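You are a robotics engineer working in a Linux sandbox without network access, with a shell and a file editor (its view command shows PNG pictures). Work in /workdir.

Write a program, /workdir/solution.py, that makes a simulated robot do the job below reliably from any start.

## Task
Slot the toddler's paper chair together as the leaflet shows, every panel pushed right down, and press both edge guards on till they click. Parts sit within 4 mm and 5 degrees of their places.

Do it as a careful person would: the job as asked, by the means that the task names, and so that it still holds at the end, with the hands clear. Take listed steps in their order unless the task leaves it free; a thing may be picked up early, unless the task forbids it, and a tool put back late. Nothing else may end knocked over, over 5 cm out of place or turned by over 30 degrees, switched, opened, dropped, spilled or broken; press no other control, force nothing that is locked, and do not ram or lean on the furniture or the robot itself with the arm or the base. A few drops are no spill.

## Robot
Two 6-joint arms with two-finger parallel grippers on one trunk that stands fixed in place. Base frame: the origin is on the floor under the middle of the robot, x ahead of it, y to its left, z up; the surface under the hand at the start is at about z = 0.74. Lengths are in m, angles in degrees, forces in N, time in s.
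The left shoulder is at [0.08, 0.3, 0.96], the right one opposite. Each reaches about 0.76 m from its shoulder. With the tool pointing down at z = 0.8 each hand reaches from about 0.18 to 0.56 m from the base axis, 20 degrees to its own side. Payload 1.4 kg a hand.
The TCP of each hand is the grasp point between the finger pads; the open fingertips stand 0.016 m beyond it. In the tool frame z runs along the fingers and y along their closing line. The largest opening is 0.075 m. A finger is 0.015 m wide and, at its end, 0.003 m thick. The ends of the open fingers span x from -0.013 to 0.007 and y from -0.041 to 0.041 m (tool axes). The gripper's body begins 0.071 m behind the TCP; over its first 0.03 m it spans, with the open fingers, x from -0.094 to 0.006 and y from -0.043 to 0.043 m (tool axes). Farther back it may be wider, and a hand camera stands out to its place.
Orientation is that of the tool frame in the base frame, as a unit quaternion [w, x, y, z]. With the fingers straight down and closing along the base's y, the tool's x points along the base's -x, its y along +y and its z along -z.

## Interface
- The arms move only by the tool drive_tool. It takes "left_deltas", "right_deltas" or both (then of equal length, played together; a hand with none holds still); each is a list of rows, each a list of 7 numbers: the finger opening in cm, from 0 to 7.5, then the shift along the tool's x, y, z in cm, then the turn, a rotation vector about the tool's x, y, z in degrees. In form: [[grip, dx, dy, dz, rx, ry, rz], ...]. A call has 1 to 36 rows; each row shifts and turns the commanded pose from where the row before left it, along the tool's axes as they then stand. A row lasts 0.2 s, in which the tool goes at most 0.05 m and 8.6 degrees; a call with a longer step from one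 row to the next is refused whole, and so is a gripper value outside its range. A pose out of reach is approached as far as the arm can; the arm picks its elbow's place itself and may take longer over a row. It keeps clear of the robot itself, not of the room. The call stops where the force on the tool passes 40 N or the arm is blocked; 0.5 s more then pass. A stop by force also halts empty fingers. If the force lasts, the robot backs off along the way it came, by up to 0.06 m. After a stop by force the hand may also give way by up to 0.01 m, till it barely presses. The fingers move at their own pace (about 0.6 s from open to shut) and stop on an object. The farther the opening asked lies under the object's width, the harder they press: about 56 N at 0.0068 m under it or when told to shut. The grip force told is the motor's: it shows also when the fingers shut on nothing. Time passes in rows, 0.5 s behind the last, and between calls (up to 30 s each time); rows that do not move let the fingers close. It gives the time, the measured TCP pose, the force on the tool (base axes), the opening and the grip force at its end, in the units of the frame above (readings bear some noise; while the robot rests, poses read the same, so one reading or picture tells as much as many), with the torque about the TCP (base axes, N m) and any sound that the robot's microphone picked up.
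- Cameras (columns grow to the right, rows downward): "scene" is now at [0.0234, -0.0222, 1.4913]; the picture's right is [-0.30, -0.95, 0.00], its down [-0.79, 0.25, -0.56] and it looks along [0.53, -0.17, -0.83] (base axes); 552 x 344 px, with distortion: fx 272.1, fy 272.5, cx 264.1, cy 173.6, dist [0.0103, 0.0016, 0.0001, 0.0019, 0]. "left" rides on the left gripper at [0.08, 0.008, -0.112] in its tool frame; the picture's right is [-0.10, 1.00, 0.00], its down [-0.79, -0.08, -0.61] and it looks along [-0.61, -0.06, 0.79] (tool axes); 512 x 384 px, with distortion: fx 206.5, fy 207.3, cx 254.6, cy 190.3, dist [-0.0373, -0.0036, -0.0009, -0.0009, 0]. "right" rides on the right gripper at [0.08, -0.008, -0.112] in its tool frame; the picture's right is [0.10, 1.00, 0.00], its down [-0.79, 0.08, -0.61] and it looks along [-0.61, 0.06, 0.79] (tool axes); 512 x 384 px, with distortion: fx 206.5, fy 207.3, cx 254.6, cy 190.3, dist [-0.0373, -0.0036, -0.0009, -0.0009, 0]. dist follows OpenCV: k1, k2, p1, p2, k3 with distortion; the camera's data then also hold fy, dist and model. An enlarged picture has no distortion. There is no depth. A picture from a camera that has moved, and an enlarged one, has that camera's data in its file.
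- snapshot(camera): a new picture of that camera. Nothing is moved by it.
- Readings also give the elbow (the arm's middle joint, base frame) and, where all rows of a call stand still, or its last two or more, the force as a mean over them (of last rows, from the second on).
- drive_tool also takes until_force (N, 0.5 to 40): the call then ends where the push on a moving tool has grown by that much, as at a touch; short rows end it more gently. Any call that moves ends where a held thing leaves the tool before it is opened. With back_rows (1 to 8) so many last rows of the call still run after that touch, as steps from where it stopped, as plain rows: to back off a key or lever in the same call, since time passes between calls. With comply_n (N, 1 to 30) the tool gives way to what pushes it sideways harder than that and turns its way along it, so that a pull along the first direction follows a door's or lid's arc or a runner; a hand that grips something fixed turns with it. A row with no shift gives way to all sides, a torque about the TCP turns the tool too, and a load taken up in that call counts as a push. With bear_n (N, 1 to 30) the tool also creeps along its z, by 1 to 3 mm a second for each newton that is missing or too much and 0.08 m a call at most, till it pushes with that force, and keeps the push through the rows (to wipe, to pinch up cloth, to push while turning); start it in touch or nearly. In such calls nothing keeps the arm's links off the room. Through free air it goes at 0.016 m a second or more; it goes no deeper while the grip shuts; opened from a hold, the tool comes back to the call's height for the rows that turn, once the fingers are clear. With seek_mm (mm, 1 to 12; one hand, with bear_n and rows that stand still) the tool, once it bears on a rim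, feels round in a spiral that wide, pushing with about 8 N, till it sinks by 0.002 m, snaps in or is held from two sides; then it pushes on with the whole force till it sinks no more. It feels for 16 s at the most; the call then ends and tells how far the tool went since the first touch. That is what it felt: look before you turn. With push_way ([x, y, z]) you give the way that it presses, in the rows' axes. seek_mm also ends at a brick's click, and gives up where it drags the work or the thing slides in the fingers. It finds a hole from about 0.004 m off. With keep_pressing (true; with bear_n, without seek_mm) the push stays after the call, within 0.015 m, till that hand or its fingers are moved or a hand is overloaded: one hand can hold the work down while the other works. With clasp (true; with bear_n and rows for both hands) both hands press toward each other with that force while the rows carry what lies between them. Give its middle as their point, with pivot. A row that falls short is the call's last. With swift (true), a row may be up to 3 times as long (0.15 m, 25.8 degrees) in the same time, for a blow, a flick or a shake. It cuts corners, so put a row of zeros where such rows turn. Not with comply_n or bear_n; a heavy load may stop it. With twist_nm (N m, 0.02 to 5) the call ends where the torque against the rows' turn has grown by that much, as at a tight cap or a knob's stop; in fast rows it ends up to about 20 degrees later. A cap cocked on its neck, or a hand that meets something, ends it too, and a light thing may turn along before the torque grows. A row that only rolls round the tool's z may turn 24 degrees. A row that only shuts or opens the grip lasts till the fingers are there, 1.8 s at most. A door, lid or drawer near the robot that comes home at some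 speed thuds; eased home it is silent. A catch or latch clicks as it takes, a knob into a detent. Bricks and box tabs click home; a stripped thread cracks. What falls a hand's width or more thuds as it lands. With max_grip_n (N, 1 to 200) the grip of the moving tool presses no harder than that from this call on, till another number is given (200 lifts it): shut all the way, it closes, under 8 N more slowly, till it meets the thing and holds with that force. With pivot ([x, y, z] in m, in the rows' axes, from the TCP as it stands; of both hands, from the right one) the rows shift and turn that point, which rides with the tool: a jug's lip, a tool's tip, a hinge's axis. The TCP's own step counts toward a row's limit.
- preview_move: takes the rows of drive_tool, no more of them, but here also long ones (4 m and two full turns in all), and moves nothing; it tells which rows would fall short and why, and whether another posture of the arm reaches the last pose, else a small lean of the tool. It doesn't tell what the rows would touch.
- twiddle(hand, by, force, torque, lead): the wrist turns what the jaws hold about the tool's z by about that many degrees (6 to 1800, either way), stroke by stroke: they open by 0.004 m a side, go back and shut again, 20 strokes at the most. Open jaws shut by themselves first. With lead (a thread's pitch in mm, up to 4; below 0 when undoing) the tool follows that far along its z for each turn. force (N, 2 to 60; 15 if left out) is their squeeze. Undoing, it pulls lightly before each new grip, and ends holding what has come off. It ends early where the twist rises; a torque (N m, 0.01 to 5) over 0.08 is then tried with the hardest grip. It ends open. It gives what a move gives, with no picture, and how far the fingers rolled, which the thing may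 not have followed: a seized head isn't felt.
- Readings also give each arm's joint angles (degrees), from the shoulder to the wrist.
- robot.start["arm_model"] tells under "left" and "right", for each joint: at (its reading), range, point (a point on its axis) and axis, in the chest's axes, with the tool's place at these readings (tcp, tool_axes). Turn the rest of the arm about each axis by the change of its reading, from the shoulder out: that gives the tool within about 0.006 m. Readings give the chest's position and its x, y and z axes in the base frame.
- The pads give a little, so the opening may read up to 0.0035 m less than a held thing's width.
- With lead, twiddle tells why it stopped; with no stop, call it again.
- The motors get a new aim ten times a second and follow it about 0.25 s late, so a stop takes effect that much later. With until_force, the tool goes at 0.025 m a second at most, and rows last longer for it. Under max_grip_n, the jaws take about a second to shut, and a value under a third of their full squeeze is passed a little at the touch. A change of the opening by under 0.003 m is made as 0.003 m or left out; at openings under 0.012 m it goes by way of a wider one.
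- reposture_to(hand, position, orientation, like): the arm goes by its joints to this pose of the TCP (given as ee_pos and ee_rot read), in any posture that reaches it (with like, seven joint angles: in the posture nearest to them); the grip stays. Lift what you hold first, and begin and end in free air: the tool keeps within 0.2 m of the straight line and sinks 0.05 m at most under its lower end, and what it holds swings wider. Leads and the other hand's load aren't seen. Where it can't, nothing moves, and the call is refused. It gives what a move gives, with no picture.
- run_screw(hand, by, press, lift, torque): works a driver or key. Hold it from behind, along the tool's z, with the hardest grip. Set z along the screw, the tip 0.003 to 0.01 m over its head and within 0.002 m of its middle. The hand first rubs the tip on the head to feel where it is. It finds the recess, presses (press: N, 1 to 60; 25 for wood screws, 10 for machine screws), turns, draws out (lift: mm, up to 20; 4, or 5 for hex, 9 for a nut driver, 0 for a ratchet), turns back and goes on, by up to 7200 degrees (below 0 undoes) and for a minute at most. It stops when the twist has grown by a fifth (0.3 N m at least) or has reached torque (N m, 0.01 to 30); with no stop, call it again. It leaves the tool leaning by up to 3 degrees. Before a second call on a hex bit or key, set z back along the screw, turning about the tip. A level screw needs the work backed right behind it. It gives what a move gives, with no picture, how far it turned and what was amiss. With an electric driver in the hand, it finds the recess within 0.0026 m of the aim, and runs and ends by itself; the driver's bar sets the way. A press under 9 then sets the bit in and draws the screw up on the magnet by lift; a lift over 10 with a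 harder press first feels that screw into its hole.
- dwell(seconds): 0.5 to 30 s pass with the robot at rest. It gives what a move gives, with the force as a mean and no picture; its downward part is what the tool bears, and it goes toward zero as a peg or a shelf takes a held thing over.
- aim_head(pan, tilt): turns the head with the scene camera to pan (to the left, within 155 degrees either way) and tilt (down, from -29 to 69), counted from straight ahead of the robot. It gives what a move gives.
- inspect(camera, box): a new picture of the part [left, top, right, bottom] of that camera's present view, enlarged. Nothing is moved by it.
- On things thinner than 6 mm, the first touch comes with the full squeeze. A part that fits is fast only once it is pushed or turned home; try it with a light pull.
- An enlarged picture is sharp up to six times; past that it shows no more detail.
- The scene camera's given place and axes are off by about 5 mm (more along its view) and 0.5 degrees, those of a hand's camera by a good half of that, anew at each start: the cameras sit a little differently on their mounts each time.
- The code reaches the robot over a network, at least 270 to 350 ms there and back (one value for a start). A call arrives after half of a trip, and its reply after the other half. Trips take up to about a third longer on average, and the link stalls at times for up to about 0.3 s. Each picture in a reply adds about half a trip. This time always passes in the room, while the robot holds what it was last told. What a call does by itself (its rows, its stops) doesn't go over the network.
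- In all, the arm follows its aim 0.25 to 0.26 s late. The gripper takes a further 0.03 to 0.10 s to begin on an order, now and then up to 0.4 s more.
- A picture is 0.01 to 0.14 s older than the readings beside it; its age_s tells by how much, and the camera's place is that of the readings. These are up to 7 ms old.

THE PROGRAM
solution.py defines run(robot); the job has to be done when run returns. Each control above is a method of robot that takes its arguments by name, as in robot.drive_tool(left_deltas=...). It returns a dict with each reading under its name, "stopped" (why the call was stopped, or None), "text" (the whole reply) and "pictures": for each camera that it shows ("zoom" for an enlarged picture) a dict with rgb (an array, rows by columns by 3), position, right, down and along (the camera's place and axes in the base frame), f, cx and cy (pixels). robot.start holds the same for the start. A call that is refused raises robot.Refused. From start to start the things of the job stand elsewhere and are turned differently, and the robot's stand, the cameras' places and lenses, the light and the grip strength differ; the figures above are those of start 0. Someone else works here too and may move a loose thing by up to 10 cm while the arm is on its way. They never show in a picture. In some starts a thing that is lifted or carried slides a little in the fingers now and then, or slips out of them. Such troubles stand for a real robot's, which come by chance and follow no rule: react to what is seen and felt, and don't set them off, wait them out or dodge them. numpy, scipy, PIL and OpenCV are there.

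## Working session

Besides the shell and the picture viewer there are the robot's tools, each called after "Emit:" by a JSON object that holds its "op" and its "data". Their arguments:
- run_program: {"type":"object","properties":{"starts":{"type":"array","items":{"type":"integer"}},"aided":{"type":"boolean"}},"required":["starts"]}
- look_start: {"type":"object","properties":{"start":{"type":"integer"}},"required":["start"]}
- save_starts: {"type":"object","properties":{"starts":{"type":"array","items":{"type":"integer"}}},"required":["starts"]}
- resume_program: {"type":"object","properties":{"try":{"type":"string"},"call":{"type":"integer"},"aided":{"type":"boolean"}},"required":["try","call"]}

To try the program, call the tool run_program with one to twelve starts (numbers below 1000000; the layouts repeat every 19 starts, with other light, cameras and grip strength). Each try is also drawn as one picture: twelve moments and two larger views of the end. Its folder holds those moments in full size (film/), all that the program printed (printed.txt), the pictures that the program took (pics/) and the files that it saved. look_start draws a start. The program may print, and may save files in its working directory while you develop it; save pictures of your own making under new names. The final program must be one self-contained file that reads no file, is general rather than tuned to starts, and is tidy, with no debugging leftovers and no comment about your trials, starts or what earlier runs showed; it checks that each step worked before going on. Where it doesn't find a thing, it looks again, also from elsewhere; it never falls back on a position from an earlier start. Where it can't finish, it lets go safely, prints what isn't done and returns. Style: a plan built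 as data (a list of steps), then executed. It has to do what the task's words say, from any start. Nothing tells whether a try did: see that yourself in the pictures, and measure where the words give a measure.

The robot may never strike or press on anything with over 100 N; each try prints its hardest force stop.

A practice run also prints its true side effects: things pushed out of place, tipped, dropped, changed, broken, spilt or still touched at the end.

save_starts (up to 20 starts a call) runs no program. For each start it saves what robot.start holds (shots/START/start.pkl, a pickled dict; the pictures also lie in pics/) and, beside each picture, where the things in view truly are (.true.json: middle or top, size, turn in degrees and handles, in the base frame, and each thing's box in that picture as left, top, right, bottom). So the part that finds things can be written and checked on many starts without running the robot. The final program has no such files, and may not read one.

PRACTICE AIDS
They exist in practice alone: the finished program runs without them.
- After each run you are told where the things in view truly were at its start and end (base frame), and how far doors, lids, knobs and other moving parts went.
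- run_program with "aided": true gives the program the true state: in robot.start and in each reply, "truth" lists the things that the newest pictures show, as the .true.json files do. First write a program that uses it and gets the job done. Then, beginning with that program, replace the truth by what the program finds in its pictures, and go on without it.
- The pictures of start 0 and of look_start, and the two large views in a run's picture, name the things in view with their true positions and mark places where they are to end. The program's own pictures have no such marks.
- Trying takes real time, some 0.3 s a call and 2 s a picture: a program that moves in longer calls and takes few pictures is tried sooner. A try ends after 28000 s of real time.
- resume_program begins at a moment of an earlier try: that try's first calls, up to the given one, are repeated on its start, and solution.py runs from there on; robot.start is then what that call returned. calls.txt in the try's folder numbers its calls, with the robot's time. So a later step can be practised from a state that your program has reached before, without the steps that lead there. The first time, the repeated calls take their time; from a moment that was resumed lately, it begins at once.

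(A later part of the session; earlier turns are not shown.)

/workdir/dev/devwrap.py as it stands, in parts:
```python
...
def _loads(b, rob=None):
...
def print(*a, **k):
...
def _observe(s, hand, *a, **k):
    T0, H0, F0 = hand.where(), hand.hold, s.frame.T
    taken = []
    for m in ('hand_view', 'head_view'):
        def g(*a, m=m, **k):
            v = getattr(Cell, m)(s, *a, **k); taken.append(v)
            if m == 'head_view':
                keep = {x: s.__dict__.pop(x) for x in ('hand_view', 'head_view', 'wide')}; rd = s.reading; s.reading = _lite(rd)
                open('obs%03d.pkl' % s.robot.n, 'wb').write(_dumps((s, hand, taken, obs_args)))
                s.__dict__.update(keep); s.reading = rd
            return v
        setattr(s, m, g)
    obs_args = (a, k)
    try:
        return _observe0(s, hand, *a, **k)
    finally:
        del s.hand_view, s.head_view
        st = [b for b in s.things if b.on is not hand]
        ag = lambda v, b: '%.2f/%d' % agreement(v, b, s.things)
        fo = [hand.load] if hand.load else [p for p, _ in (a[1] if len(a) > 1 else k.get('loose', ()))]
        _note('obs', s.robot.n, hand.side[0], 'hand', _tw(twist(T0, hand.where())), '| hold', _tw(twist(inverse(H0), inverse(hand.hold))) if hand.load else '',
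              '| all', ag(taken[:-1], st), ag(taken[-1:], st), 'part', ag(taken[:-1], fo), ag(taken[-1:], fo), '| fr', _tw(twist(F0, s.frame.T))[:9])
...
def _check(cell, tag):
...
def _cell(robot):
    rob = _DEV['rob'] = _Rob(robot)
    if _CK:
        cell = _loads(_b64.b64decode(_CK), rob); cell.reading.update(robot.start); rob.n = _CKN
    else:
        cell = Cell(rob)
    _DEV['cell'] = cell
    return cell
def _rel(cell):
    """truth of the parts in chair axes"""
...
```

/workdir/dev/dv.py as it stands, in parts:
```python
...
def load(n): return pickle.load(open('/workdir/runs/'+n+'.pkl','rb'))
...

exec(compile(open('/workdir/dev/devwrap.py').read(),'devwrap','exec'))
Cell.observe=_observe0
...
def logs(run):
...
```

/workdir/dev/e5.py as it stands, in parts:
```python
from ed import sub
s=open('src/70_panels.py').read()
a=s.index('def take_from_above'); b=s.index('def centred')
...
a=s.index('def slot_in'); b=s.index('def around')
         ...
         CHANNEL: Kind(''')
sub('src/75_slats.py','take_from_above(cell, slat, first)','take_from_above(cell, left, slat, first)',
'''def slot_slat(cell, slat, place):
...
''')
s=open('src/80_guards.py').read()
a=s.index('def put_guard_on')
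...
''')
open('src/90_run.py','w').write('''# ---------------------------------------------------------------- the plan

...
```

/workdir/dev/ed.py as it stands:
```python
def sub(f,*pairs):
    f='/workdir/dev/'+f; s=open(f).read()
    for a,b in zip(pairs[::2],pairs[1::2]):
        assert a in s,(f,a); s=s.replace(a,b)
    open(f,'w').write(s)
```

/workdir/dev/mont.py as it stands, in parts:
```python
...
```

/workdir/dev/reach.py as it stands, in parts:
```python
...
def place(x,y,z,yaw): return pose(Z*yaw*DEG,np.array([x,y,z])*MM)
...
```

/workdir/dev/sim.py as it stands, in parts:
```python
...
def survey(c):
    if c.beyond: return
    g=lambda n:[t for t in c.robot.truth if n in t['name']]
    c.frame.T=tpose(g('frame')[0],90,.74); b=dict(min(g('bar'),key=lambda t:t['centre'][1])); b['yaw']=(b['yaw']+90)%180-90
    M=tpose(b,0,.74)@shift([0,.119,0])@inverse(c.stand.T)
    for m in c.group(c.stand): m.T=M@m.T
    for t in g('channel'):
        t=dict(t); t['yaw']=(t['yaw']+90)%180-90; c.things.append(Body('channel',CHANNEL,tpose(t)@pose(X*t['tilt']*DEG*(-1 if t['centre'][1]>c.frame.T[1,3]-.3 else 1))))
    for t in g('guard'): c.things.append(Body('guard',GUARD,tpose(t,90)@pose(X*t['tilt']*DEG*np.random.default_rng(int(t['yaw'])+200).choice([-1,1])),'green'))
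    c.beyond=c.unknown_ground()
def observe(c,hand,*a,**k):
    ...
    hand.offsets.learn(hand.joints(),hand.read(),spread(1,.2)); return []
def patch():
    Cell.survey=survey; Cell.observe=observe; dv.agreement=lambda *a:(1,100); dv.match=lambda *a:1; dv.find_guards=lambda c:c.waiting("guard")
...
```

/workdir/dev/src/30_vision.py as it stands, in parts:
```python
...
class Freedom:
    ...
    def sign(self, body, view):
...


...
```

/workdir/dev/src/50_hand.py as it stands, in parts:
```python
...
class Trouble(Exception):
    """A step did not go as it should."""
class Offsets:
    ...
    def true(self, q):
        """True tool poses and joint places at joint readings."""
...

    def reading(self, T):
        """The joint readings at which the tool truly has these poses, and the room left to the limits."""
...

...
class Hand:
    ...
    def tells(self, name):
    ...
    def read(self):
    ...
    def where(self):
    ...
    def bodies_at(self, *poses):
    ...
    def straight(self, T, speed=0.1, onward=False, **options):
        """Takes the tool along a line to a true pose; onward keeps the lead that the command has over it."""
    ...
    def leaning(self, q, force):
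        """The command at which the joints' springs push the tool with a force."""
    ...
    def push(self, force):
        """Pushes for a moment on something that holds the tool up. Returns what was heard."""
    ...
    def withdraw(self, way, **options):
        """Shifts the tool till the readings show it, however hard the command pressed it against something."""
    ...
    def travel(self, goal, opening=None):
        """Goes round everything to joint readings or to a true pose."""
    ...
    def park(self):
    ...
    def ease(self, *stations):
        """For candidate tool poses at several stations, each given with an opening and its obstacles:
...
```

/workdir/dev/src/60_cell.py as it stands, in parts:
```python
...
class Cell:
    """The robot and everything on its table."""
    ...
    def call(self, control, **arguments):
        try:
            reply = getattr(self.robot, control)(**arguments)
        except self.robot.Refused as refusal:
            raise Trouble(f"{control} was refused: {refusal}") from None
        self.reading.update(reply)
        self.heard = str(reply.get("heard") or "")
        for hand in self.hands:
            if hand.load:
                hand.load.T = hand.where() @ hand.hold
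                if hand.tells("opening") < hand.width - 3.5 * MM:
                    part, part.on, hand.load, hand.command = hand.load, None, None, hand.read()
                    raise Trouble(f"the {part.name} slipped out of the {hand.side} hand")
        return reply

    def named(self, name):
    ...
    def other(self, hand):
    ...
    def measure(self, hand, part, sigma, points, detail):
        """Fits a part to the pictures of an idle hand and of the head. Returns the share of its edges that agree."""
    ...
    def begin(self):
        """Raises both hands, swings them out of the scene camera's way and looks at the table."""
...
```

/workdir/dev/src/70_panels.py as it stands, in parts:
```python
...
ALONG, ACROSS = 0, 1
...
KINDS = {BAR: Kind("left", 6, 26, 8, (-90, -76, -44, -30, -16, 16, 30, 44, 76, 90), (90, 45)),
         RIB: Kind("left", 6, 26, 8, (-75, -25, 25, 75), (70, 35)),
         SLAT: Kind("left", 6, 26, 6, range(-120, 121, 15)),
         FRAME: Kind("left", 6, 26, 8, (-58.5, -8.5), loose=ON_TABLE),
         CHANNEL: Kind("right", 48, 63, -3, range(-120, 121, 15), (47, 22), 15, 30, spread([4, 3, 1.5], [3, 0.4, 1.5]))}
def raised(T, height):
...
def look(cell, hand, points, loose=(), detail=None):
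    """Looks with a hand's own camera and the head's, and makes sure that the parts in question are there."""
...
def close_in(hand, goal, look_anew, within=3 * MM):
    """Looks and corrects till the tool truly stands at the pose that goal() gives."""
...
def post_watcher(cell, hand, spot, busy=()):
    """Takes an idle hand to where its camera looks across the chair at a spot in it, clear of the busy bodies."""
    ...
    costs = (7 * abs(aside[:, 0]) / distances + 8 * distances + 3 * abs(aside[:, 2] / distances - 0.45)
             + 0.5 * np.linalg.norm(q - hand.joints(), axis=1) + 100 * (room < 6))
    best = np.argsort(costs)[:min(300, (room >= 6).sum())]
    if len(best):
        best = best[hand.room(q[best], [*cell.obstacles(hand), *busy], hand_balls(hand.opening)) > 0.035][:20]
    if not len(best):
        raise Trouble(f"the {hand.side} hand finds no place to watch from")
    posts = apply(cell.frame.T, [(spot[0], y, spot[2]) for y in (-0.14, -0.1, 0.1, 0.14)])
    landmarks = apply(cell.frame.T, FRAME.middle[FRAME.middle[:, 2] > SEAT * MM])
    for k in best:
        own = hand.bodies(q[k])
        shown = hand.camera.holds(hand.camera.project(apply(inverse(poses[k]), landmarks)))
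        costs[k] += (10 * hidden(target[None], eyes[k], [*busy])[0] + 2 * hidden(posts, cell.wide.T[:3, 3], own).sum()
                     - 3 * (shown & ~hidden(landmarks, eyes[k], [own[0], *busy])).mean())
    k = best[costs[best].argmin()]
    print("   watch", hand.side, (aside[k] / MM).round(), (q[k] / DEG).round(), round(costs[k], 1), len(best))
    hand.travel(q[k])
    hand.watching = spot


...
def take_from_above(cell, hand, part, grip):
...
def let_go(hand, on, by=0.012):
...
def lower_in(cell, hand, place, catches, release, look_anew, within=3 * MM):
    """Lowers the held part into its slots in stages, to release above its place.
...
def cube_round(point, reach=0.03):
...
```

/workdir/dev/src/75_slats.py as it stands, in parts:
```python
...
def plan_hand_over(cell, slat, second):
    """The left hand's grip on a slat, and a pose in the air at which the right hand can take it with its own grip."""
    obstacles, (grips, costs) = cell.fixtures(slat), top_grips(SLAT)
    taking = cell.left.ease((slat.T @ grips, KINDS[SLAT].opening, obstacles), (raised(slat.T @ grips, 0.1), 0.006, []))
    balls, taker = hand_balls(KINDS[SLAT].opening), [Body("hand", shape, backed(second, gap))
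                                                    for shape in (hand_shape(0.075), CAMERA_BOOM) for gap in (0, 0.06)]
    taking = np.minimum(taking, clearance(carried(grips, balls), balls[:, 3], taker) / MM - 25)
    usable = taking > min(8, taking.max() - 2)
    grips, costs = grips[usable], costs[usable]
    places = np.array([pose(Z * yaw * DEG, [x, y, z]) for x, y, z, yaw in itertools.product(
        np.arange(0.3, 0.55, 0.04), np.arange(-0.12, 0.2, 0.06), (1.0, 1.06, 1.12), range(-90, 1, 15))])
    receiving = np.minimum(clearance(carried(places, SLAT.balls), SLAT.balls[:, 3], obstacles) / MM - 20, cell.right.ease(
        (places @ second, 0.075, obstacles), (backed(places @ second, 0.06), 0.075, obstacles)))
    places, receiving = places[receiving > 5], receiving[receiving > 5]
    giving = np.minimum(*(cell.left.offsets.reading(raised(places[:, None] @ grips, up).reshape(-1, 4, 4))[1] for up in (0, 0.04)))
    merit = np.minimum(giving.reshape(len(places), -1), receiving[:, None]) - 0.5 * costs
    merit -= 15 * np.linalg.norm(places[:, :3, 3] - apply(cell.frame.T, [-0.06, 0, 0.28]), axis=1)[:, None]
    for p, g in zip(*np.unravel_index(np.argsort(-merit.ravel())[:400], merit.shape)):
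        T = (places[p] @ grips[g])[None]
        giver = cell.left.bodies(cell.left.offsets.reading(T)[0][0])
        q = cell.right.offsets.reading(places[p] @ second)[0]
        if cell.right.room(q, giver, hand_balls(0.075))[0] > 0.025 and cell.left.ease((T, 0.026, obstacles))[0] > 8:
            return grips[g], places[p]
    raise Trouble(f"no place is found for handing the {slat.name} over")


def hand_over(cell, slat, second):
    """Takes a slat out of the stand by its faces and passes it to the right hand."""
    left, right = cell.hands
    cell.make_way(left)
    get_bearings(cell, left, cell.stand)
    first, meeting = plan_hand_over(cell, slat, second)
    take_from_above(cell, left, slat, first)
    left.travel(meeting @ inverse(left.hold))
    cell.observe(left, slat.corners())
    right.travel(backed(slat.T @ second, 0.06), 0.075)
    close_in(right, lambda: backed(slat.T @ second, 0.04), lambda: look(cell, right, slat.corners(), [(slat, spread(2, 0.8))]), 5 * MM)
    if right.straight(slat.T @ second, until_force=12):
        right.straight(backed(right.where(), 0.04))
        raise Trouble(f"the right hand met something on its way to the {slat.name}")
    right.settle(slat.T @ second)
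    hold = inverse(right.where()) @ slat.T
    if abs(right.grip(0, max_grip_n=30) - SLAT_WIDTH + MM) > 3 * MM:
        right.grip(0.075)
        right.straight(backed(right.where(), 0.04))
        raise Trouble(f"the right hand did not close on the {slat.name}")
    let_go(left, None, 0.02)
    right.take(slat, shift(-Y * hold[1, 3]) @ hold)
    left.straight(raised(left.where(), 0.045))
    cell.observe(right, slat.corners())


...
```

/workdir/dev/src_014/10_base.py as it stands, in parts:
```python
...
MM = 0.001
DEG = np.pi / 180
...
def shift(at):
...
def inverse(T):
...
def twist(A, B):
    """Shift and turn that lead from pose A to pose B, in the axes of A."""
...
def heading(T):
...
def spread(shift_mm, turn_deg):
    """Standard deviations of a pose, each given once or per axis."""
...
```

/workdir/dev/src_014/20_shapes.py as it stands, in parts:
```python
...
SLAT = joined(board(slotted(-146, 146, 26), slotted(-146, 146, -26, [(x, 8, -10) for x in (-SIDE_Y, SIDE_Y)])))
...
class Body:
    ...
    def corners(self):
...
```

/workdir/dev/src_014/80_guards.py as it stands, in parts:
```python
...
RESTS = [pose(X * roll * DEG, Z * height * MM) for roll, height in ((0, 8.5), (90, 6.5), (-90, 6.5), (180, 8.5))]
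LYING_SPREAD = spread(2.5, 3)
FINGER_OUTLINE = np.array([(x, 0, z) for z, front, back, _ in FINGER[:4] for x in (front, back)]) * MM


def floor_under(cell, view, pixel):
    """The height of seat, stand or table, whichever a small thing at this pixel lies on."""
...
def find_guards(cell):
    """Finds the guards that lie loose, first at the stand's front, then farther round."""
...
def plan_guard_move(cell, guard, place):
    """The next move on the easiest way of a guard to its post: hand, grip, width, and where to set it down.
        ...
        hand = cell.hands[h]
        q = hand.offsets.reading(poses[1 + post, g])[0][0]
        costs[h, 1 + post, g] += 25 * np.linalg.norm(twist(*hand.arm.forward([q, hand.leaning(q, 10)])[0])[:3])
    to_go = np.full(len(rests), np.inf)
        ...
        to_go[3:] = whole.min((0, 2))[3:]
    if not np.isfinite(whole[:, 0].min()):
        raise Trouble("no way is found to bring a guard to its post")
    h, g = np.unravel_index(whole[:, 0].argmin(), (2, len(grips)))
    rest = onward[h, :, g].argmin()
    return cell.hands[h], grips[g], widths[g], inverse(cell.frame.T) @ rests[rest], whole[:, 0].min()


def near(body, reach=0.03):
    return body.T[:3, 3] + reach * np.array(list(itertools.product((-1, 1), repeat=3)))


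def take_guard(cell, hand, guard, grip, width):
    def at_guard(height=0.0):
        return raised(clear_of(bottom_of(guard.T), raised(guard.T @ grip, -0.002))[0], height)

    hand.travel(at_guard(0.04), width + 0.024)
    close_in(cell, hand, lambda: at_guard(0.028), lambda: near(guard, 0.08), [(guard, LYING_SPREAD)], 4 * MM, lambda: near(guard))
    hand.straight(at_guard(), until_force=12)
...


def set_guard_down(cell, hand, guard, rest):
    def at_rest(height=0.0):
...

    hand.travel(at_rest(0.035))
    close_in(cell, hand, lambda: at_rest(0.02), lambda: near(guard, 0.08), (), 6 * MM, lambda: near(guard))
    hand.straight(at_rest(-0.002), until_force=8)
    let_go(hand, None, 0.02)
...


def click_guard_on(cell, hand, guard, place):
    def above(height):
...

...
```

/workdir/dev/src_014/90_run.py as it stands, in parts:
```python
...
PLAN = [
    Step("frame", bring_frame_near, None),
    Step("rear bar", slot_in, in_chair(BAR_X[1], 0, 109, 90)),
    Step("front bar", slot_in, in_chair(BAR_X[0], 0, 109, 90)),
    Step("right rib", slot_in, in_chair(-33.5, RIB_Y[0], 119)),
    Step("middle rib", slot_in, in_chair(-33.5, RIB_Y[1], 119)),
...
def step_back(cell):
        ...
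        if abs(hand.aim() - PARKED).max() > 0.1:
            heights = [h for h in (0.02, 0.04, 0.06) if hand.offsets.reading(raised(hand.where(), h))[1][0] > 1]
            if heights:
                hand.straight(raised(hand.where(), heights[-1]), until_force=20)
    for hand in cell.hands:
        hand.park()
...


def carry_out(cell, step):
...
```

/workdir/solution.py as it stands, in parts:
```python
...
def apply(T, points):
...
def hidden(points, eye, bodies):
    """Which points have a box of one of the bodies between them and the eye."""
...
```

```bash
cd /workdir/dev; python3 - <<'E'
from ed import sub
def cut(s,a,b,new):
    i=s.index(a); j=s.index(b,i) if b else len(s); return s[:i]+new+s[j:]
sub('src/75_slats.py','''    left.straight(raised(left.where(), 0.045))
    cell.observe(right, slat.corners())
''','''    left.straight(raised(left.where(), 0.045))
''',
'''    taking = cell.left.ease((slat.T @ grips, KINDS[SLAT].opening, obstacles), (raised(slat.T @ grips, 0.1), 0.006, []))
''','''    taking = cell.left.ease((slat.T @ grips, KINDS[SLAT].opening, obstacles), (raised(slat.T @ grips, 0.1), 0.006, []))
    if cell.left.load:
        grips, costs, taking = inverse(cell.left.hold)[None], np.zeros(1), np.full(1, 12.0)
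''','''    take_from_above(cell, left, slat, first)
''','''    if not left.load:
        take_from_above(cell, left, slat, first)
''')
s=open('src/80_guards.py').read()
s=s.replace('''LYING_SPREAD = spread(2.5, 3)
''','''LYING_SPREAD = spread(2.5, 3)
SIDEWAYS_SPREAD = spread([3, 0.3, 3], [0.3, 1.5, 0.3])
GUARD_DEPTH = 0.014
CLICK_FORCES = (8, 14, 20, 27, 34)
''')
s=s.replace('hand.leaning(q, 10)','hand.leaning(q, -10 * Z)')
s=cut(s,'''    if not np.isfinite(whole[:, 0].min()):''','def take_guard(','''    h, g = np.unravel_index(whole[:, 0].argmin(), (2, len(grips)))
    if guard.on:
        h, g = cell.hands.index(guard.on), np.einsum("nij,ji->n", grips[:, :3, :3], guard.on.hold[:3, :3]).argmax()
    rest = 1 + onward[h, 1:, g].argmin()
    if not np.isfinite(onward[h, rest, g] if guard.on else whole[h, 0, g]):
        raise Trouble("no way is found to bring a guard to its post")
    return cell.hands[h], grips[g], widths[g], inverse(cell.frame.T) @ rests[rest]


def look_at_guard(cell, hand, guard):
    middle = guard.T[:3, 3]
    look(cell, hand, cube_round(middle, 0.08), [] if hand.load else [(guard, LYING_SPREAD)], cube_round(middle))


''')
s=s.replace("close_in(cell, hand, lambda: at_guard(0.028), lambda: near(guard, 0.08), [(guard, LYING_SPREAD)], 4 * MM, lambda: near(guard))","close_in(hand, lambda: at_guard(0.028), lambda: look_at_guard(cell, hand, guard), 4 * MM)")
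s=s.replace("""    hand.travel(at_rest(0.035))
    close_in(cell, hand, lambda: at_rest(0.02), lambda: near(guard, 0.08), (), 6 * MM, lambda: near(guard))
""","""    hand.travel(at_rest(0.035))
    close_in(hand, lambda: at_rest(0.02), lambda: look_at_guard(cell, hand, guard), 6 * MM)
""")
s=cut(s,'def click_guard_on(',None,'''def watch_guard(cell, watcher, guard):
    middle = guard.T[:3, 3]
    if cell.measure(watcher, guard, SIDEWAYS_SPREAD, cube_round(middle, 0.08), cube_round(middle, 0.04)) < 0.45:
        raise Trouble("the guard is not seen over its post")


def click_guard_on(cell, hand, guard, place):
    """Sets the held guard on its post while the other hand watches, and pushes ever harder till it clicks."""
    watcher = cell.other(hand)

    def above(height):
        return raised(cell.frame.T @ place @ inverse(hand.hold), height)

    def look_anew():
        look_at_guard(cell, hand, guard)
        watch_guard(cell, watcher, guard)

    def tell(*what):
        print("   press", *what, (twist(cell.frame.T @ place, guard.T) * [1e3, 1e3, 1e3, 57, 57, 57]).round(1), hand.tells("contact_force"), cell.heard)

    post_watcher(cell, watcher, place[:3, 3], hand.bodies_at(above(0.06), above(0)))
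    lower_in(cell, hand, place, [(GUARD_DEPTH, ACROSS)], 0.002, look_anew, 1.5 * MM)
    for _ in range(3):
        watch_guard(cell, watcher, guard)
        tell("on")
        if abs(twist(cell.frame.T @ place, guard.T)[0]) < 1.8 * MM:
            break
        for height in (0.008, 0.007, 0.001):
            hand.straight(above(height), onward=True)
    way = cell.frame.T[:3, :3] @ [-0.05, -0.07 * np.sign(place[1, 3]), -1]
    for force in CLICK_FORCES:
        heard = hand.push(force * way)
        tell(force)
        if "click" in heard:
            break
    let_go(hand, cell.frame, 0.02)
    hand.withdraw(Z * 0.035)
    watch_guard(cell, watcher, guard)
    tell("left")
    if "click" not in heard:
        raise Trouble("the guard does not click")


def put_guard_on(cell, _, place):
    """Brings a guard to a post, by way of the seat where need be, and presses it on."""
    for _ in range(5):
        guard = cell.left.load or cell.right.load
        if not guard:
            for hand in cell.hands:
                hand.park()
            guard = min(find_guards(cell), key=lambda guard: np.linalg.norm((guard.T - cell.frame.T @ place)[1:3, 3]))
        hand, grip, width, rest = plan_guard_move(cell, guard, place)
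        print("   move", hand.side, width, grip[:3, 2].round(2), rest[:3, 3].round(3), round(heading(rest) / DEG), rest[2, :3].round())
        if not hand.load:
            take_guard(cell, hand, guard, grip, width)
        if rest[2, 3] > 0.3:
            return click_guard_on(cell, hand, guard, rest)
        set_guard_down(cell, hand, guard, rest)
    raise Trouble("the guard does not get to its post")


''')
open('src/80_guards.py','w').write(s)
sub('src/90_run.py','''            heights = [h for h in (0.02, 0.04, 0.06) if hand.offsets.reading(raised(hand.where(), h))[1][0] > 1]
            if heights:
                hand.straight(raised(hand.where(), heights[-1]), until_force=20)
''','''            T = hand.where()
            way = -T[:3, 2] if abs(T[2, 1]) > 0.7 and not hand.load else Z
            ways = [way * d for d in (0.02, 0.04, 0.06) if hand.offsets.reading(shift(way * d) @ T)[1][0] > 1]
            if ways and hand.watching is None:
                hand.withdraw(ways[-1], until_force=20)
''')
sub('devwrap.py',"fo = [hand.load] if hand.load else","fo = [hand.load] if hand.load else [a[3]] if len(a) > 3 else")
E
cat > x3.py <<'E'


def run(robot):
    cell=_cell(robot)
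    try:
        if not _CK:
            cell.begin(); cell.next=0; _check(cell,'begin')
        for k in range(cell.next,min(len(PLAN),_LAST+1)):
            print('   ####',k,PLAN[k].part)
            carry_out(cell,PLAN[k])
            cell.next=k+1; _check(cell,str(k))
        for h in cell.hands: h.park()
    except Trouble as t: print(t)
    except Exception: print(_tb.format_exc()[-500:])
    _rel(cell)
_LAST=99
E
cat >> sim.py <<'E'
Cell.measure=lambda c,hand,*a:(observe(c,hand),1)[1]
_push=Hand.push
Hand.push=lambda h,f:(_push(h,f),'click')[1]
E
sed -i 's/^def patch():/def patch():\n    Cell.wide=None/' sim.py
sed -i 's/    if c.beyond: return/    if c.beyond: return\n    c.wide=Body("v",None,shift([.03,0,1.49]))/' sim.py
time python3 t6.py 7 x3.py 2>&1 | grep -v 'lowered\|seated\|grip' | tail -40
```

```text
   #### 0 frame
   frame 8.8 [-30.  15.   0.   0.   0.   4.]
   dragged [0. 0. 0. 0. 0. 0.]
   frame 10.0 False
   #### 1 rear bar
   #### 2 front bar
   #### 3 right rib
   #### 4 middle rib
   #### 5 left rib
   #### 6 channel
   #### 7 channel
   #### 8 channel
   #### 9 channel
   #### 10 green slat
   watch left [-11. 215. 109.] [  4.  10.  91.  26.  46. -49.] 0.7 20
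   loose [ 0.  0. 14.  0.  0.  0.]
   #### 11 yellow slat
   watch left [-11. 215. 109.] [  4.  18.  69.  41.  46. -49.] 0.9 20
   loose [-0. -0. 14.  0.  0.  0.]
   #### 12 red slat
   watch left [ -3. 164. 112.] [ -6.  44.  57.  36.  21. 108.] 1.0 20
   loose [-0. -0. 14.  0.  0. -0.]
   #### 13 guard
   move left 0.036 [-0. -1. -0.] [-0.115  0.03   0.166] 120 [0. 1. 0.]
   move left 0.036 [ 0.   -0.98 -0.17] [-0.115 -0.09   0.168] 40 [0. 0. 1.]
   move right 0.013 [ 0.77  0.   -0.64] [ 0.132 -0.12   0.338] 0 [0. 0. 1.]
   watch left [ 17. 264. 141.] [ 26.  26.  51.  36.  47. -77.] 12.7 20
   press on [ 0.  0.  2. -0. -0.  0.] [1.1, 0.2, -0.4] 
   press 8 [ 0.  0.  2. -0. -0.  0.] [1.1, 0.2, -0.4] 
   press left [ 0.  0.  2. -0. -0.  0.] [1.1, 0.2, -0.4] 
   #### 14 guard
   move left 0.013 [-0.34  0.   -0.94] [-0.115 -0.09   0.168] 180 [0. 0. 1.]
   move left 0.013 [-0.87  0.   -0.5 ] [0.131 0.12  0.338] 180 [0. 0. 1.]
   watch right [ -22. -326.  145.] [  7.   0.  97.   5.  21. -96.] 13.3 20
   press on [-0.  0.  2.  0. -0. -0.] [-0.5, -0.1, 0.4] 
   press 8 [-0.  0.  2.  0. -0. -0.] [-0.5, -0.1, 0.4] 
   press left [-0.  0.  2.  0. -0. -0.] [-0.5, -0.1, 0.4] 
real	2m6.674s
user	2m6.556s
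sys	0m4.435s
```

```bash
cd /workdir/dev; python3 - <<'E'
from ed import sub
sub('src/70_panels.py','''10 * hidden(target[None], eyes[k], [*busy])[0]''','''8 * hidden(beside, eyes[k], [*busy]).mean()''',
'''    landmarks = apply(''','''    beside = apply(cell.frame.T, spot + np.outer((-0.017, 0.017), X))
    landmarks = apply(''')
sub('devwrap.py','''        cell = _loads(_b64.b64decode(_CK), rob); cell.reading.update(robot.start); rob.n = _CKN
''','''        cs = [(_loads(_b64.b64decode(b), rob), n) for b, n in _CK]
        cell, rob.n = min(cs, key=lambda c: abs(c[0].reading['clock'] - robot.start['clock']) + 100 * sum(np.abs(np.subtract(c[0].reading[k], robot.start[k])).sum() for k in ('left_ee_pos', 'right_ee_pos')))
        cell.reading.update(robot.start)
''')
E
cat > build.py <<'E'
"""build.py [experiment.py] [runfolder:tag ...]: writes /workdir/solution.py; 'final' = no dev code"""
import sys,glob,base64,re
src=''.join(open(f).read() for f in sorted(glob.glob('/workdir/dev/src/[1-9]*.py')))
a=sys.argv[1:]
if a[0]!='final':
    src+=open('/workdir/dev/devwrap.py').read()
    cks=[]
    for x in a[1:]:
        r,t=x.split(':'); d='/workdir/runs/'+r; n=re.findall(r'== checkpoint %s call (\d+)'%t,open(d+'/notes.txt').read())[-1]
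        cks.append((base64.b64encode(open(d+'/ck_%s.pkl'%t,'rb').read()),int(n))); print('resume',r,'at call',n)
    src+="_CK = %r\n"%cks
    src+=open('/workdir/dev/'+a[0]).read()
open('/workdir/solution.py','w').write(src.rstrip()+'\n')
E
sed -i 's/^_LAST=99/_LAST=12/' x3.py
python3 build.py x3.py 014_start39:9 014_start41:9 014_start45:9 014_start52:9; ls -la ../solution.py
```

```text
resume 014_start39 at call 369
resume 014_start41 at call 300
resume 014_start45 at call 335
resume 014_start52 at call 335
-rw-r--r-- 1 agent agent 6780698 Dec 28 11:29 ../solution.py
```

```bash
cd /workdir/dev; sed -i 's/^_LAST=12/_LAST=99/' x3.py; python3 build.py x3.py 014_start39:9 014_start41:9 014_start45:9 014_start52:9
```

```text
resume 014_start39 at call 369
resume 014_start41 at call 300
resume 014_start45 at call 335
resume 014_start52 at call 335
```

Emit:
{"op": "resume_program", "data": {"try": "014_start45", "call": 335, "aided": true}}

```text
start 45: the program ran to its end; ended at 1329 s after 583 calls; force stops 0; side effects: tc guard0 is still touched; picture: runs/015_start45/film.png
truly, at the start (base frame, m): toddler chair frame middle [0.448, -0.05, 0.912], turned -92.0 degrees; slotted cross bar middle [0.44, 0.18, 0.794], turned 0.0 degrees; slotted cross bar middle [0.44, 0.146, 0.794], turned 0.0 degrees; seat rib middle [0.48, 0.282, 0.784], turned 0.0 degrees; seat rib middle [0.48, 0.248, 0.784], turned 0.0 degrees; seat rib middle [0.48, 0.214, 0.784], turned 0.0 degrees; back slat middle [0.44, 0.35, 0.775], turned 0.0 degrees; back slat middle [0.44, 0.316, 0.775], turned 0.0 degrees; back slat middle [0.44, 0.384, 0.775], turned 0.0 degrees; seat channel middle [0.425, -0.264, 0.775], turned 4.0 degrees; seat channel middle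 [0.43, -0.336, 0.775], turned 4.0 degrees; seat channel middle [0.436, -0.408, 0.775], turned 4.0 degrees; seat channel middle [0.408, -0.526, 0.774], turned -154.0 degrees; edge guard middle [0.32, 0.278, 0.757], turned -90.0 degrees; edge guard middle [0.294, 0.21, 0.755], turned 171.0 degrees; panel stand middle [0.44, 0.265, 0.752], turned -90.0 degrees
truly, at the end (base frame, m): toddler chair frame middle [0.405, -0.053, 0.912], turned -90.0 degrees; seat rib middle [0.372, 0.007, 0.859], turned 0.0 degrees; seat rib middle [0.372, -0.053, 0.859], turned 0.0 degrees; seat rib middle [0.372, -0.113, 0.859], turned 0.0 degrees; back slat middle [0.488, -0.053, 0.936], turned -90.0 degrees; back slat middle [0.51, -0.053, 0.99], turned -90.0 degrees; back slat middle [0.532, -0.053, 1.044], turned -90.0 degrees; seat channel middle [0.298, -0.054, 0.874], turned 90.0 degrees; seat channel middle [0.347, -0.052, 0.874], turned 90.0 degrees; seat channel middle [0.396, -0.052, 0.874], turned 90.0 degrees; seat channel middle [0.446, -0.052, 0.874], turned -90.0 degrees; edge guard middle [0.537, -0.17, 1.114], turned 91.0 degrees; edge guard middle [0.537, -0.172, 1.081], turned 90.0 degrees; seat board middle [0.433, -0.372, 0.744], turned -86.0 degrees
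guard: the guard does not click
guard: the guard does not go into its slots
guard: the guard does not go into its slots
gave up on the guard
TRUE in place 11 worst 2.7 ; off: [' guard [ 132 -117  374] 1 2']
```

```bash
cd /workdir/runs; cut -c1-200 015_start45/notes.txt | head -150
```

```text
   #### 10 green slat
   edge grip 12.0 [0. 0. 0.] [-0.16  0.93 -0.34]
obs 340 l hand -2.9 2.2 -1.9 0.1 -0.3 -0.1 | hold  | all 0.81/630 0.88/658 part 0.84/105 0.95/115 | fr 0.2 -0.3 
obs 343 l hand -1.0 0.7 -0.1 -0.0 0.0 -0.1 | hold  | all 0.78/561 0.89/632 part 0.74/104 0.95/106 | fr 0.2 -0.0 
obs 349 l hand -0.5 -0.4 0.3 0.0 -0.0 0.2 | hold -0.7 0.8 -0.0 -0.2 -0.1 -0.3 | all 0.81/582 0.88/312 part 0.71/35 0.76/103 | fr -0.4 0.3 
obs 352 l hand 2.8 -0.7 -1.4 0.1 0.2 0.4 | hold -0.3 -0.1 -0.0 -0.0 0.1 -0.0 | all 0.79/598 0.78/223 part 0.74/35 0.72/18 | fr 0.1 0.4 -
obs 355 r hand -0.9 -0.9 0.7 0.1 -0.5 -0.2 | hold  | all 0.78/408 0.82/205 part 0.94/81 0.73/15 | fr -0.0 -0.3
obs 358 r hand -0.3 0.3 -0.1 0.2 -0.0 0.3 | hold  | all 0.77/372 0.82/202 part 0.92/73 0.87/15 | fr 0.0 -0.0 
   watch left [-10. 182.  86.] [  11.   13.   88.   60.   36. -103.] 0.7 20
obs 372 l hand -1.1 1.9 -0.8 -0.3 -0.1 0.2 | hold  | all 0.73/1304 0.78/714 part 0.25/32 0.23/56 | fr 0.0 -0.0 
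   measured 0.76 ['0.56/16', '0.69/16', '0.84/57']
obs 380 l hand 0.1 -0.1 -0.1 -0.1 -0.0 -0.0 | hold  | all 0.71/1281 0.82/667 part 0.51/88 0.79/57 | fr 0.1 -0.1 
   measured 0.73 ['0.55/31', '0.77/48', '0.79/57']
   lowered 50 [ 0.6  2.1 55.6  0.5  0.3  0.1]
   lowered 47 [-0.3  0.8 46.1 -0.1  0.2 -0.2]
   lowered 30 [-1.4 -0.1 30.3  0.1  0.2 -0.1]
   lowered 14 [-0.7  2.2 28.   1.9  1.1 -0.1]
   lowered 14 [-1.4  2.7 26.   1.8  1.8 -0.2]
obs 391 l hand 0.1 0.2 0.2 0.0 0.0 -0.0 | hold  | all 0.69/1219 0.80/630 part 0.38/93 0.79/56 | fr 0.6 -0.9 
   measured 0.81 ['0.86/51', '0.74/76', '0.85/55']
   lowered 34 [-1.6  1.7 38.2  0.5  0.4 -0. ]
   lowered 31 [ 0.   0.3 30.9  0.1  0.   0.3]
   lowered 14 [ 0.4  0.4 13.7 -0.1  0.  -0.1]
   loose [ 0.7  0.3 13.6 -0.   0.1  0. ]
obs 404 l hand -0.1 -0.1 -0.1 0.0 0.0 0.0 | hold  | all 0.72/1173 0.80/568 part 0.51/134 0.84/61 | fr -0.1 -0.1
   measured 0.65 ['0.47/51', '0.59/83', '0.88/60']
   seated 0.65 [ 0.5 -0.1 -0.2  0.1  0.1 -0. ]
== checkpoint 10 call 404 clock 601.5 11:59:56
   #### 11 yellow slat
   edge grip 12.0 [ 0.    -0.003  0.001] [ 0.    0.98 -0.17]
obs 408 l hand 0.3 -1.2 -0.5 0.1 0.0 0.0 | hold  | all 0.78/588 0.81/561 part 0.79/63 0.77/111 | fr -0.0 -0.1
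obs 411 l hand -0.4 0.5 0.0 -0.0 -0.0 -0.1 | hold  | all 0.77/559 0.80/547 part 0.81/75 0.78/101 | fr -0.1 -0.0
obs 416 l hand -0.1 0.1 -0.2 -0.0 0.0 0.0 | hold -0.2 0.9 0.6 -0.3 -0.1 -0.2 | all 0.77/564 0.86/350 part 0.73/45 0.92/97 | fr 0.1 -0.2 
obs 419 l hand 2.0 0.1 -1.1 0.2 -0.1 0.4 | hold -0.5 -0.2 -0.2 -0.1 0.5 0.0 | all 0.74/606 0.80/237 part 0.80/44 0.99/99 | fr -0.1 1.4 
obs 422 r hand 2.2 -2.0 -0.8 0.0 0.6 -1.1 | hold  | all 0.80/413 0.86/272 part 0.93/60 0.97/95 | fr 0.1 -0.2 
obs 426 r hand 1.3 -0.3 -0.2 -0.0 0.2 -0.2 | hold  | all 0.78/366 0.85/251 part 0.90/59 0.96/91 | fr -0.1 -0.0
   watch left [-10. 182.  86.] [  10.   20.   67.   75.   37. -103.] 0.6 20
obs 439 l hand -1.3 -0.8 -0.0 -0.0 -0.1 0.1 | hold  | all 0.72/1272 0.81/771 part 0.53/32 0.39/71 | fr 0.0 -1.0 
   measured 0.7 ['0.46/26', '0.62/26', '0.81/70']
obs 447 l hand 0.2 0.0 0.2 -0.0 0.0 0.0 | hold  | all 0.70/1217 0.84/746 part 0.32/73 0.62/71 | fr 0.0 0.1 -
   measured 0.78 ['0.59/17', '0.81/31', '0.81/73']
   lowered 50 [-1.4  1.3 53.2  0.   0.1  0.2]
   lowered 47 [ 0.9 -0.1 47.9 -0.1  0.   0.3]
   lowered 30 [-0.7 -0.4 30.6 -0.2  0.  -0.1]
   lowered 14 [-0.6  2.1 24.6  1.8  1.3 -0.1]
   lowered 14 [-0.1 -0.2  9.4  0.1 -0.   0.1]
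   loose [ 0.5  0.5  9.4 -0.1  0.1 -0.3]
obs 462 l hand -0.2 0.3 0.0 -0.0 0.1 -0.1 | hold  | all 0.72/1264 0.81/712 part 0.68/150 0.87/94 | fr 1.1 0.2 0
   measured 0.81 ['0.74/58', '0.72/90', '0.93/94']
   seated 0.81 [ 0.4 -0.3  0.5  0.1 -0.   0. ]
== checkpoint 11 call 462 clock 690.8 12:05:29
   #### 12 red slat
   edge grip 11.9 [ 0.    -0.003  0.001] [ 0.    0.98 -0.17]
obs 466 l hand -0.6 -1.4 0.3 0.2 0.0 -0.1 | hold  | all 0.82/453 0.85/359 part 0.94/63 0.77/113 | fr -0.3 0.2 
obs 469 l hand -0.8 -0.3 0.6 0.1 -0.0 0.1 | hold  | all 0.83/417 0.84/350 part 0.85/71 0.78/106 | fr -0.5 0.0 
obs 477 l hand 0.5 -0.4 -0.1 0.0 0.0 -0.1 | hold -0.8 0.6 0.1 -0.2 -0.3 -0.2 | all 0.80/438 0.89/204 part 0.81/42 0.76/105 | fr -0.3 -0.6
obs 480 l hand 0.1 -0.4 -1.5 -0.1 -0.2 -0.1 | hold -1.1 1.0 -1.1 -0.3 0.3 -0.2 | all 0.72/618 0.83/213 part 0.75/44 0.97/75 | fr 0.5 1.4 0
obs 483 r hand 0.2 -0.3 -1.1 -0.1 0.1 -0.1 | hold  | all 0.77/424 0.90/237 part 0.95/59 0.97/72 | fr -0.2 -1.0
obs 487 r hand -0.8 -0.0 -0.4 -0.0 -0.0 0.1 | hold  | all 0.75/397 0.88/206 part 0.90/58 0.99/67 | fr -0.1 0.1 
   watch left [ -3. 164. 112.] [ -3.  51.  45.  43.  18. 100.] 1.0 20
obs 497 l hand -0.7 -0.5 -2.5 -0.4 0.9 -0.4 | hold  | all 0.74/1516 0.85/1003 part 0.43/42 0.13/61 | fr 0.4 0.0 0
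   measured 0.89 ['0.62/13', '0.77/26', '1.00/58']
obs 505 l hand 0.1 -0.3 -0.2 -0.0 0.0 0.0 | hold  | all 0.72/1481 0.86/971 part 0.35/51 0.43/63 | fr -0.1 -0.1
   measured 0.79 ['0.60/15', '0.62/34', '0.92/64']
   lowered 72 [ 1.  -0.3 75.3  0.1  0.3 -0.1]
   lowered 52 [-0.1 -0.9 51.   0.1 -0.2 -0.1]
   lowered 36 [-0.7 -0.4 35.1  0.1  0.  -0.1]
   lowered 34 [-0.8 -0.5 33.2 -0.  -0.1 -0.1]
   loose [-0.9  0.8 14.9 -0.2 -0.2  0.2]
obs 516 l hand -0.5 0.1 0.7 -0.1 -0.0 -0.0 | hold  | all 0.68/1341 0.83/818 part 0.44/145 0.86/78 | fr -0.4 -0.1
   measured 0.84 ['0.69/68', '0.87/78', '0.94/77']
   seated 0.84 [ 0.6  0.3  0.2 -0.5  0.3  0.1]
== checkpoint 12 call 516 clock 776.1 12:10:19
   #### 13 guard
   fits [0.71 0.88 0.76 0.45]
   guard 0.88 [0.297 0.216 0.756] 149 [0. 1. 0.]
   fits [0.9  0.74 0.62 0.56]
   guard 0.9 [0.323 0.284 0.758] -179 [0. 0. 1.]
   move left 0.036 [ 0.   -0.94 -0.34] [-0.115 -0.09   0.168] 40 [-0.  0.  1.]
obs 524 l hand -3.8 -2.0 -2.3 0.2 -0.6 0.1 | hold  | all 0.85/417 0.87/302 part 0.83/106 0.83/69 | fr 0.1 -0.0 
obs 530 l hand 0.3 0.0 0.3 -0.1 0.0 0.2 | hold  | all 0.85/384 0.84/295 part 0.83/106 0.80/69 | fr 0.1 0.1 -
obs 541 l hand 4.9 -0.8 -1.7 -0.1 0.6 0.6 | hold -1.8 0.7 -1.8 0.4 4.0 0.0 | all 0.60/450 0.86/184 part 0.79/98 0.00/0 | fr -0.5 0.8 
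obs 545 l hand 1.1 -0.6 -1.4 0.3 0.1 0.2 | hold -0.1 0.1 0.4 -0.1 0.1 -0.0 | all 0.64/440 0.80/153 part 0.71/100 0.00/0 | fr -0.0 0.1 
   fits [0.9  0.74 0.62 0.56]
   guard 0.9 [0.325 0.282 0.758] -179 [0. 0. 1.]
   fits [0.92 0.69 0.8  0.62]
   guard 0.92 [ 0.294 -0.135  0.908] -138 [0. 0. 1.]
   move right 0.013 [-0.77  0.   -0.64] [ 0.132 -0.12   0.338] -180 [ 0. -0.  1.]
obs 558 r hand 1.2 -1.3 0.1 0.3 0.2 -0.3 | hold  | all 0.68/1369 0.79/278 part 0.85/96 0.00/0 | fr 0.3 -0.6 
obs 563 r hand -0.5 1.2 0.0 -0.2 0.1 -0.1 | hold  | all 0.67/1348 0.78/283 part 0.80/89 0.00/0 | fr -0.0 0.1 
   watch left [-22. 331. 151.] [ 24.  15.  61.  28.  53. -62.] 3.3 20
obs 577 r hand 1.0 3.2 1.2 -0.9 0.7 -0.2 | hold 0.6 1.6 -0.3 0.2 -2.0 -0.1 | all 0.76/207 0.82/201 part 0.67/58 0.00/0 | fr 0.0 -0.1 
obs 580 l hand 1.2 -3.9 0.3 0.3 -0.1 -0.8 | hold  | all 0.78/421 0.79/199 part 0.46/35 0.00/0 | fr -0.2 -0.3
   measured 0.9 ['1.00/17', '1.00/17', '0.33/6']
obs 588 r hand 0.1 -0.1 1.1 -0.1 0.5 -0.1 | hold 1.1 0.6 -0.4 0.2 -0.8 -0.0 | all 0.71/229 0.82/212 part 0.62/58 0.00/0 | fr -0.1 0.1 
obs 591 l hand -0.5 -0.4 -0.2 -0.1 -0.2 0.1 | hold  | all 0.77/446 0.82/210 part 0.55/44 0.00/0 | fr -0.2 0.0 
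   measured 1.0 ['1.00/21', '1.00/21', '0.00/0']
obs 599 r hand 0.3 0.5 -0.1 0.0 0.1 -0.1 | hold 0.2 0.2 -0.0 -0.2 -0.4 0.0 | all 0.60/205 0.85/209 part 0.62/58 0.00/0 | fr -0.1 0.1 
obs 602 l hand 0.1 -0.1 -0.3 -0.1 -0.1 -0.0 | hold  | all 0.82/448 0.85/207 part 0.90/42 0.00/0 | fr -0.0 0.0 
   measured 1.0 ['1.00/20', '1.00/20', '0.00/0']
   lowered 20 [ 0.2 -0.7 18.2  0.1 -0.3  0.1]
   lowered 17 [ 0.1 -0.3 18.3  0.   0.3  0.1]
   lowered 2 [ 0.6  1.4  4.5  0.   0.3 -0.2]
obs 613 l hand 0.7 1.6 -0.4 -0.0 0.0 -0.1 | hold  | all 0.68/426 0.83/235 part 0.37/30 0.00/0 | fr -0.1 -0.4
   measured 1.0 ['1.00/16', '1.00/16', '0.00/0']
   press on [-0.7  0.6  3.4  0.   0.5 -0. ] [2.2, 0.6, 0.7] 
   press 8 [-1.   0.9  2.7 -0.2  0.9  0.1] [0.1, -0.1, 0.3] 
   press 14 [-0.9  0.5  2.7 -0.4  0.7  0.2] [0.0, -0.5, 0.2] 
   press 20 [-1.1 -0.   2.5 -0.3  0.5  0.1] [-0.1, -0.2, -0.1] 
call 617 drive_tool ['heard: snap']
   press 27 [-0.3 -0.1  1.8 -0.4  0.1  0.3] [0.6, 0.2, 0.8] snap
   press 34 [-0.3 -0.6  1.4 -0.4 -0.1  0.3] [0.4, 0.3, 3.5] 
obs 623 l hand -0.6 1.0 -0.6 0.0 -0.1 0.1 | hold  | all 0.68/460 0.84/292 part 0.62/82 0.74/31 | fr -0.1 -0.5
   measured 0.89 ['1.00/38', '0.80/44', '0.90/29']
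   press left [-0.5 -0.5  2.3 -0.4 -0.   0.3] [-0.7, -0.5, -0.1] 
guard: the guard does not click
   fits [0.9  0.74 0.62 0.56]
   guard 0.9 [0.325 0.283 0.758] -179 [0. 0. 1.]
   move left 0.013 [ 0.34 -0.   -0.94] [-0.115 -0.03   0.168] 20 [-0.  0.  1.]
obs 635 l hand -2.3 2.1 -1.3 -0.5 -0.6 -0.2 | hold  | all 0.87/226 0.89/212 part 0.70/70 0.84/45 | fr 0.3 -0.2 
obs 640 l hand 0.2 0.6 0.2 -0.1 0.0 -0.1 | hold  | all 0.85/218 0.89/208 part 0.68/72 0.89/44 | fr 0.0 -0.0 
obs 648 l hand 0.1 -2.3 2.1 -0.1 0.9 -0.1 | hold 0.1 2.4 -0.8 0.3 0.8 -0.2 | all 0.73/327 0.88/112 part 0.83/48 0.00/0 | fr -1.0 0.3 
   fits [0.87 0.59 0.71 0.5 ]
   guard 0.87 [ 0.295 -0.076  0.908] -161 [0. 0. 1.]
   move right 0.013 [-0.77  0.   -0.64] [ 0.132 -0.12   0.338] -180 [ 0. -0.  1.]
obs 660 r hand 3.0 0.1 2.1 0.1 -0.1 -0.1 | hold  | all 0.62/1049 0.73/319 part 0.81/114 0.00/0 | fr 2.3 0.1 -
obs 666 r hand 0.2 -0.0 0.8 0.0 -0.0 0.1 | hold  | all 0.62/1021 0.78/323 part 0.85/86 0.00/0 | fr -0.2 0.0 
   watch left [-22. 331. 151.] [ 25.  16.  60.  29.  54. -63.] 3.3 20
obs 678 r hand 0.6 -1.0 1.7 0.0 0.1 0.1 | hold 0.2 3.5 0.7 0.5 -0.6 0.1 | all 0.73/305 0.83/256 part 0.71/56 0.00/0 | fr 0.8 -1.4 
obs 681 l hand 1.7 2.6 -1.4 -0.2 0.3 0.2 | hold  | all 0.73/474 0.83/253 part 0.55/31 0.00/0 | fr -0.1 -0.3
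   measured 0.82 ['0.93/15', '0.72/18', '0.00/0']
obs 689 r hand -0.2 -1.1 1.5 0.4 0.2 -0.0 | hold -0.1 -1.9 0.3 -0.3 -1.1 -0.1 | all 0.66/285 0.79/219 part 0.70/57 0.00/0 | fr -0.1 0.3 
obs 692 l hand 0.9 0.3 -0.5 0.1 0.0 -0.0 | hold  | all 0.72/517 0.79/222 part 0.93/41 0.00/0 | fr -0.0 0.0 
   measured 1.0 ['1.00/20', '1.00/23', '0.00/0']
obs 700 r hand -0.1 0.5 0.3 0.1 0.1 -0.1 | hold -0.4 1.1 -0.2 -0.3 -0.2 -0.0 | all 0.65/286 0.79/220 part 0.65/57 0.00/0 | fr 0.1 -0.2 
obs 703 l hand 0.0 0.5 -0.7 -0.0 -0.0 0.0 | hold  | all 0.72/508 0.79/216 part 0.88/33 0.00/0 | fr -0.2 0.2 
   measured 1.0 ['1.00/15', '1.00/17', '0.00/0']
   lowered 20 [-1.3 -0.7 20.6 -0.1  0.2  0.1]
   lowered 17 [-1.1 -1.5 21.1 -0.   0.6  0.1]
   lowered 2 [-2.5 -0.5 21.5 -0.8  2.8 -0.1]
   lowered 2 [-5.9 -0.4 21.2 -0.9  3.7 -0.5]
obs 716 r hand 0.4 0.8 -0.0 0.0 0.1 -0.0 | hold 0.1 -0.3 -0.2 -0.4 -0.4 0.0 | all 0.65/283 0.81/215 part 0.60/58 0.00/0 | fr 0.3 -0.1 
obs 719 l hand 0.6 -0.4 0.1 0.1 0.0 -0.1 | hold  | all 0.71/501 0.79/213 part 0.72/40 0.00/0 | fr -0.1 -0.2
   measured 0.79 ['0.83/18', '0.75/20', '0.00/0']
   lowered 20 [-1.  -0.7 21.6 -0.1  0.3  0. ]
   lowered 17 [-1.  -0.3 21.6 -0.1  0.6  0. ]
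   lowered 2 [-1.  -0.2 21.8 -0.9  3.   0. ]
   lowered 2 [-2.5 -0.3 21.1 -1.   3.4 -0. ]
obs 731 r hand 0.3 0.8 -0.5 -0.1 0.0 -0.0 | hold 0.1 -0.0 0.1 -0.2 -0.2 0.0 | all 0.67/291 0.81/224 part 0.64/53 0.00/0 | fr 0.0 -0.2 
obs 734 l hand -0.4 0.3 -0.3 -0.0 -0.0 0.1 | hold  | all 0.74/501 0.82/220 part 0.94/33 0.00/0 | fr -0.0 0.1 
```

```bash
cd /workdir/dev; python3 - <<'E'
from dv import *
L=logs('015_start45')
for l in L:
    if 610<=l[0]<=626:
        r=l[3]
        print(l[0],l[1],len(l[2].get('right_deltas',[])),r.get('heard'),r['right_ee_pos'],r['right_contact_force'],r['right_opening'],[ (t['centre'],t.get('yaw'),t.get('tilt')) for t in r.get('truth') or [] if 'guard' in t['name'] and t['centre'][2]>1])
print([l[3]['text'] for l in L if l[0]==617][0][-700:])
print([t for l in L if l[0]==623 for t in l[3]['truth'] if 'guard' in t['name'] or 'frame' in t['name']])
E
cat /workdir/start0/pics/000_scene.json | head -c 1500; ls /workdir/start0 /workdir/start0/pics; python3 -c "
import json; d=json.load(open('/workdir/shots/0/pics/000_scene.true.json')); print(d.keys()); print({k:v for k,v in d.items() if k!='things'})"
```

```text
610 drive_tool 1 None [0.531, -0.1728, 1.0872] [2.2, 0.6, 0.7] 0.0122 [([0.533, -0.171, 1.082], 89.0, 2)]
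{"position": [0.0234, -0.0222, 1.4913], "right": [-0.3036, -0.9528, 0.0], "down": [-0.7909, 0.252, -0.5576], "along": [0.5313, -0.1693, -0.8301], "f": 272.1, "cx": 264.1, "cy": 173.6, "fy": 272.5, "dist": [0.0103, 0.0016, 0.0001, 0.0019, 0], "model": "radial", "age_s": 0.034}/workdir/start0:
pics

/workdir/start0/pics:
000_left.json
000_left.png
000_right.json
000_right.png
000_scene.json
000_scene.png
dict_keys(['time_s', 'things'])
{'time_s': 0.0}Traceback (most recent call last):
  File "<stdin>", line 6, in <module>
KeyError: 'right_ee_pos'
```

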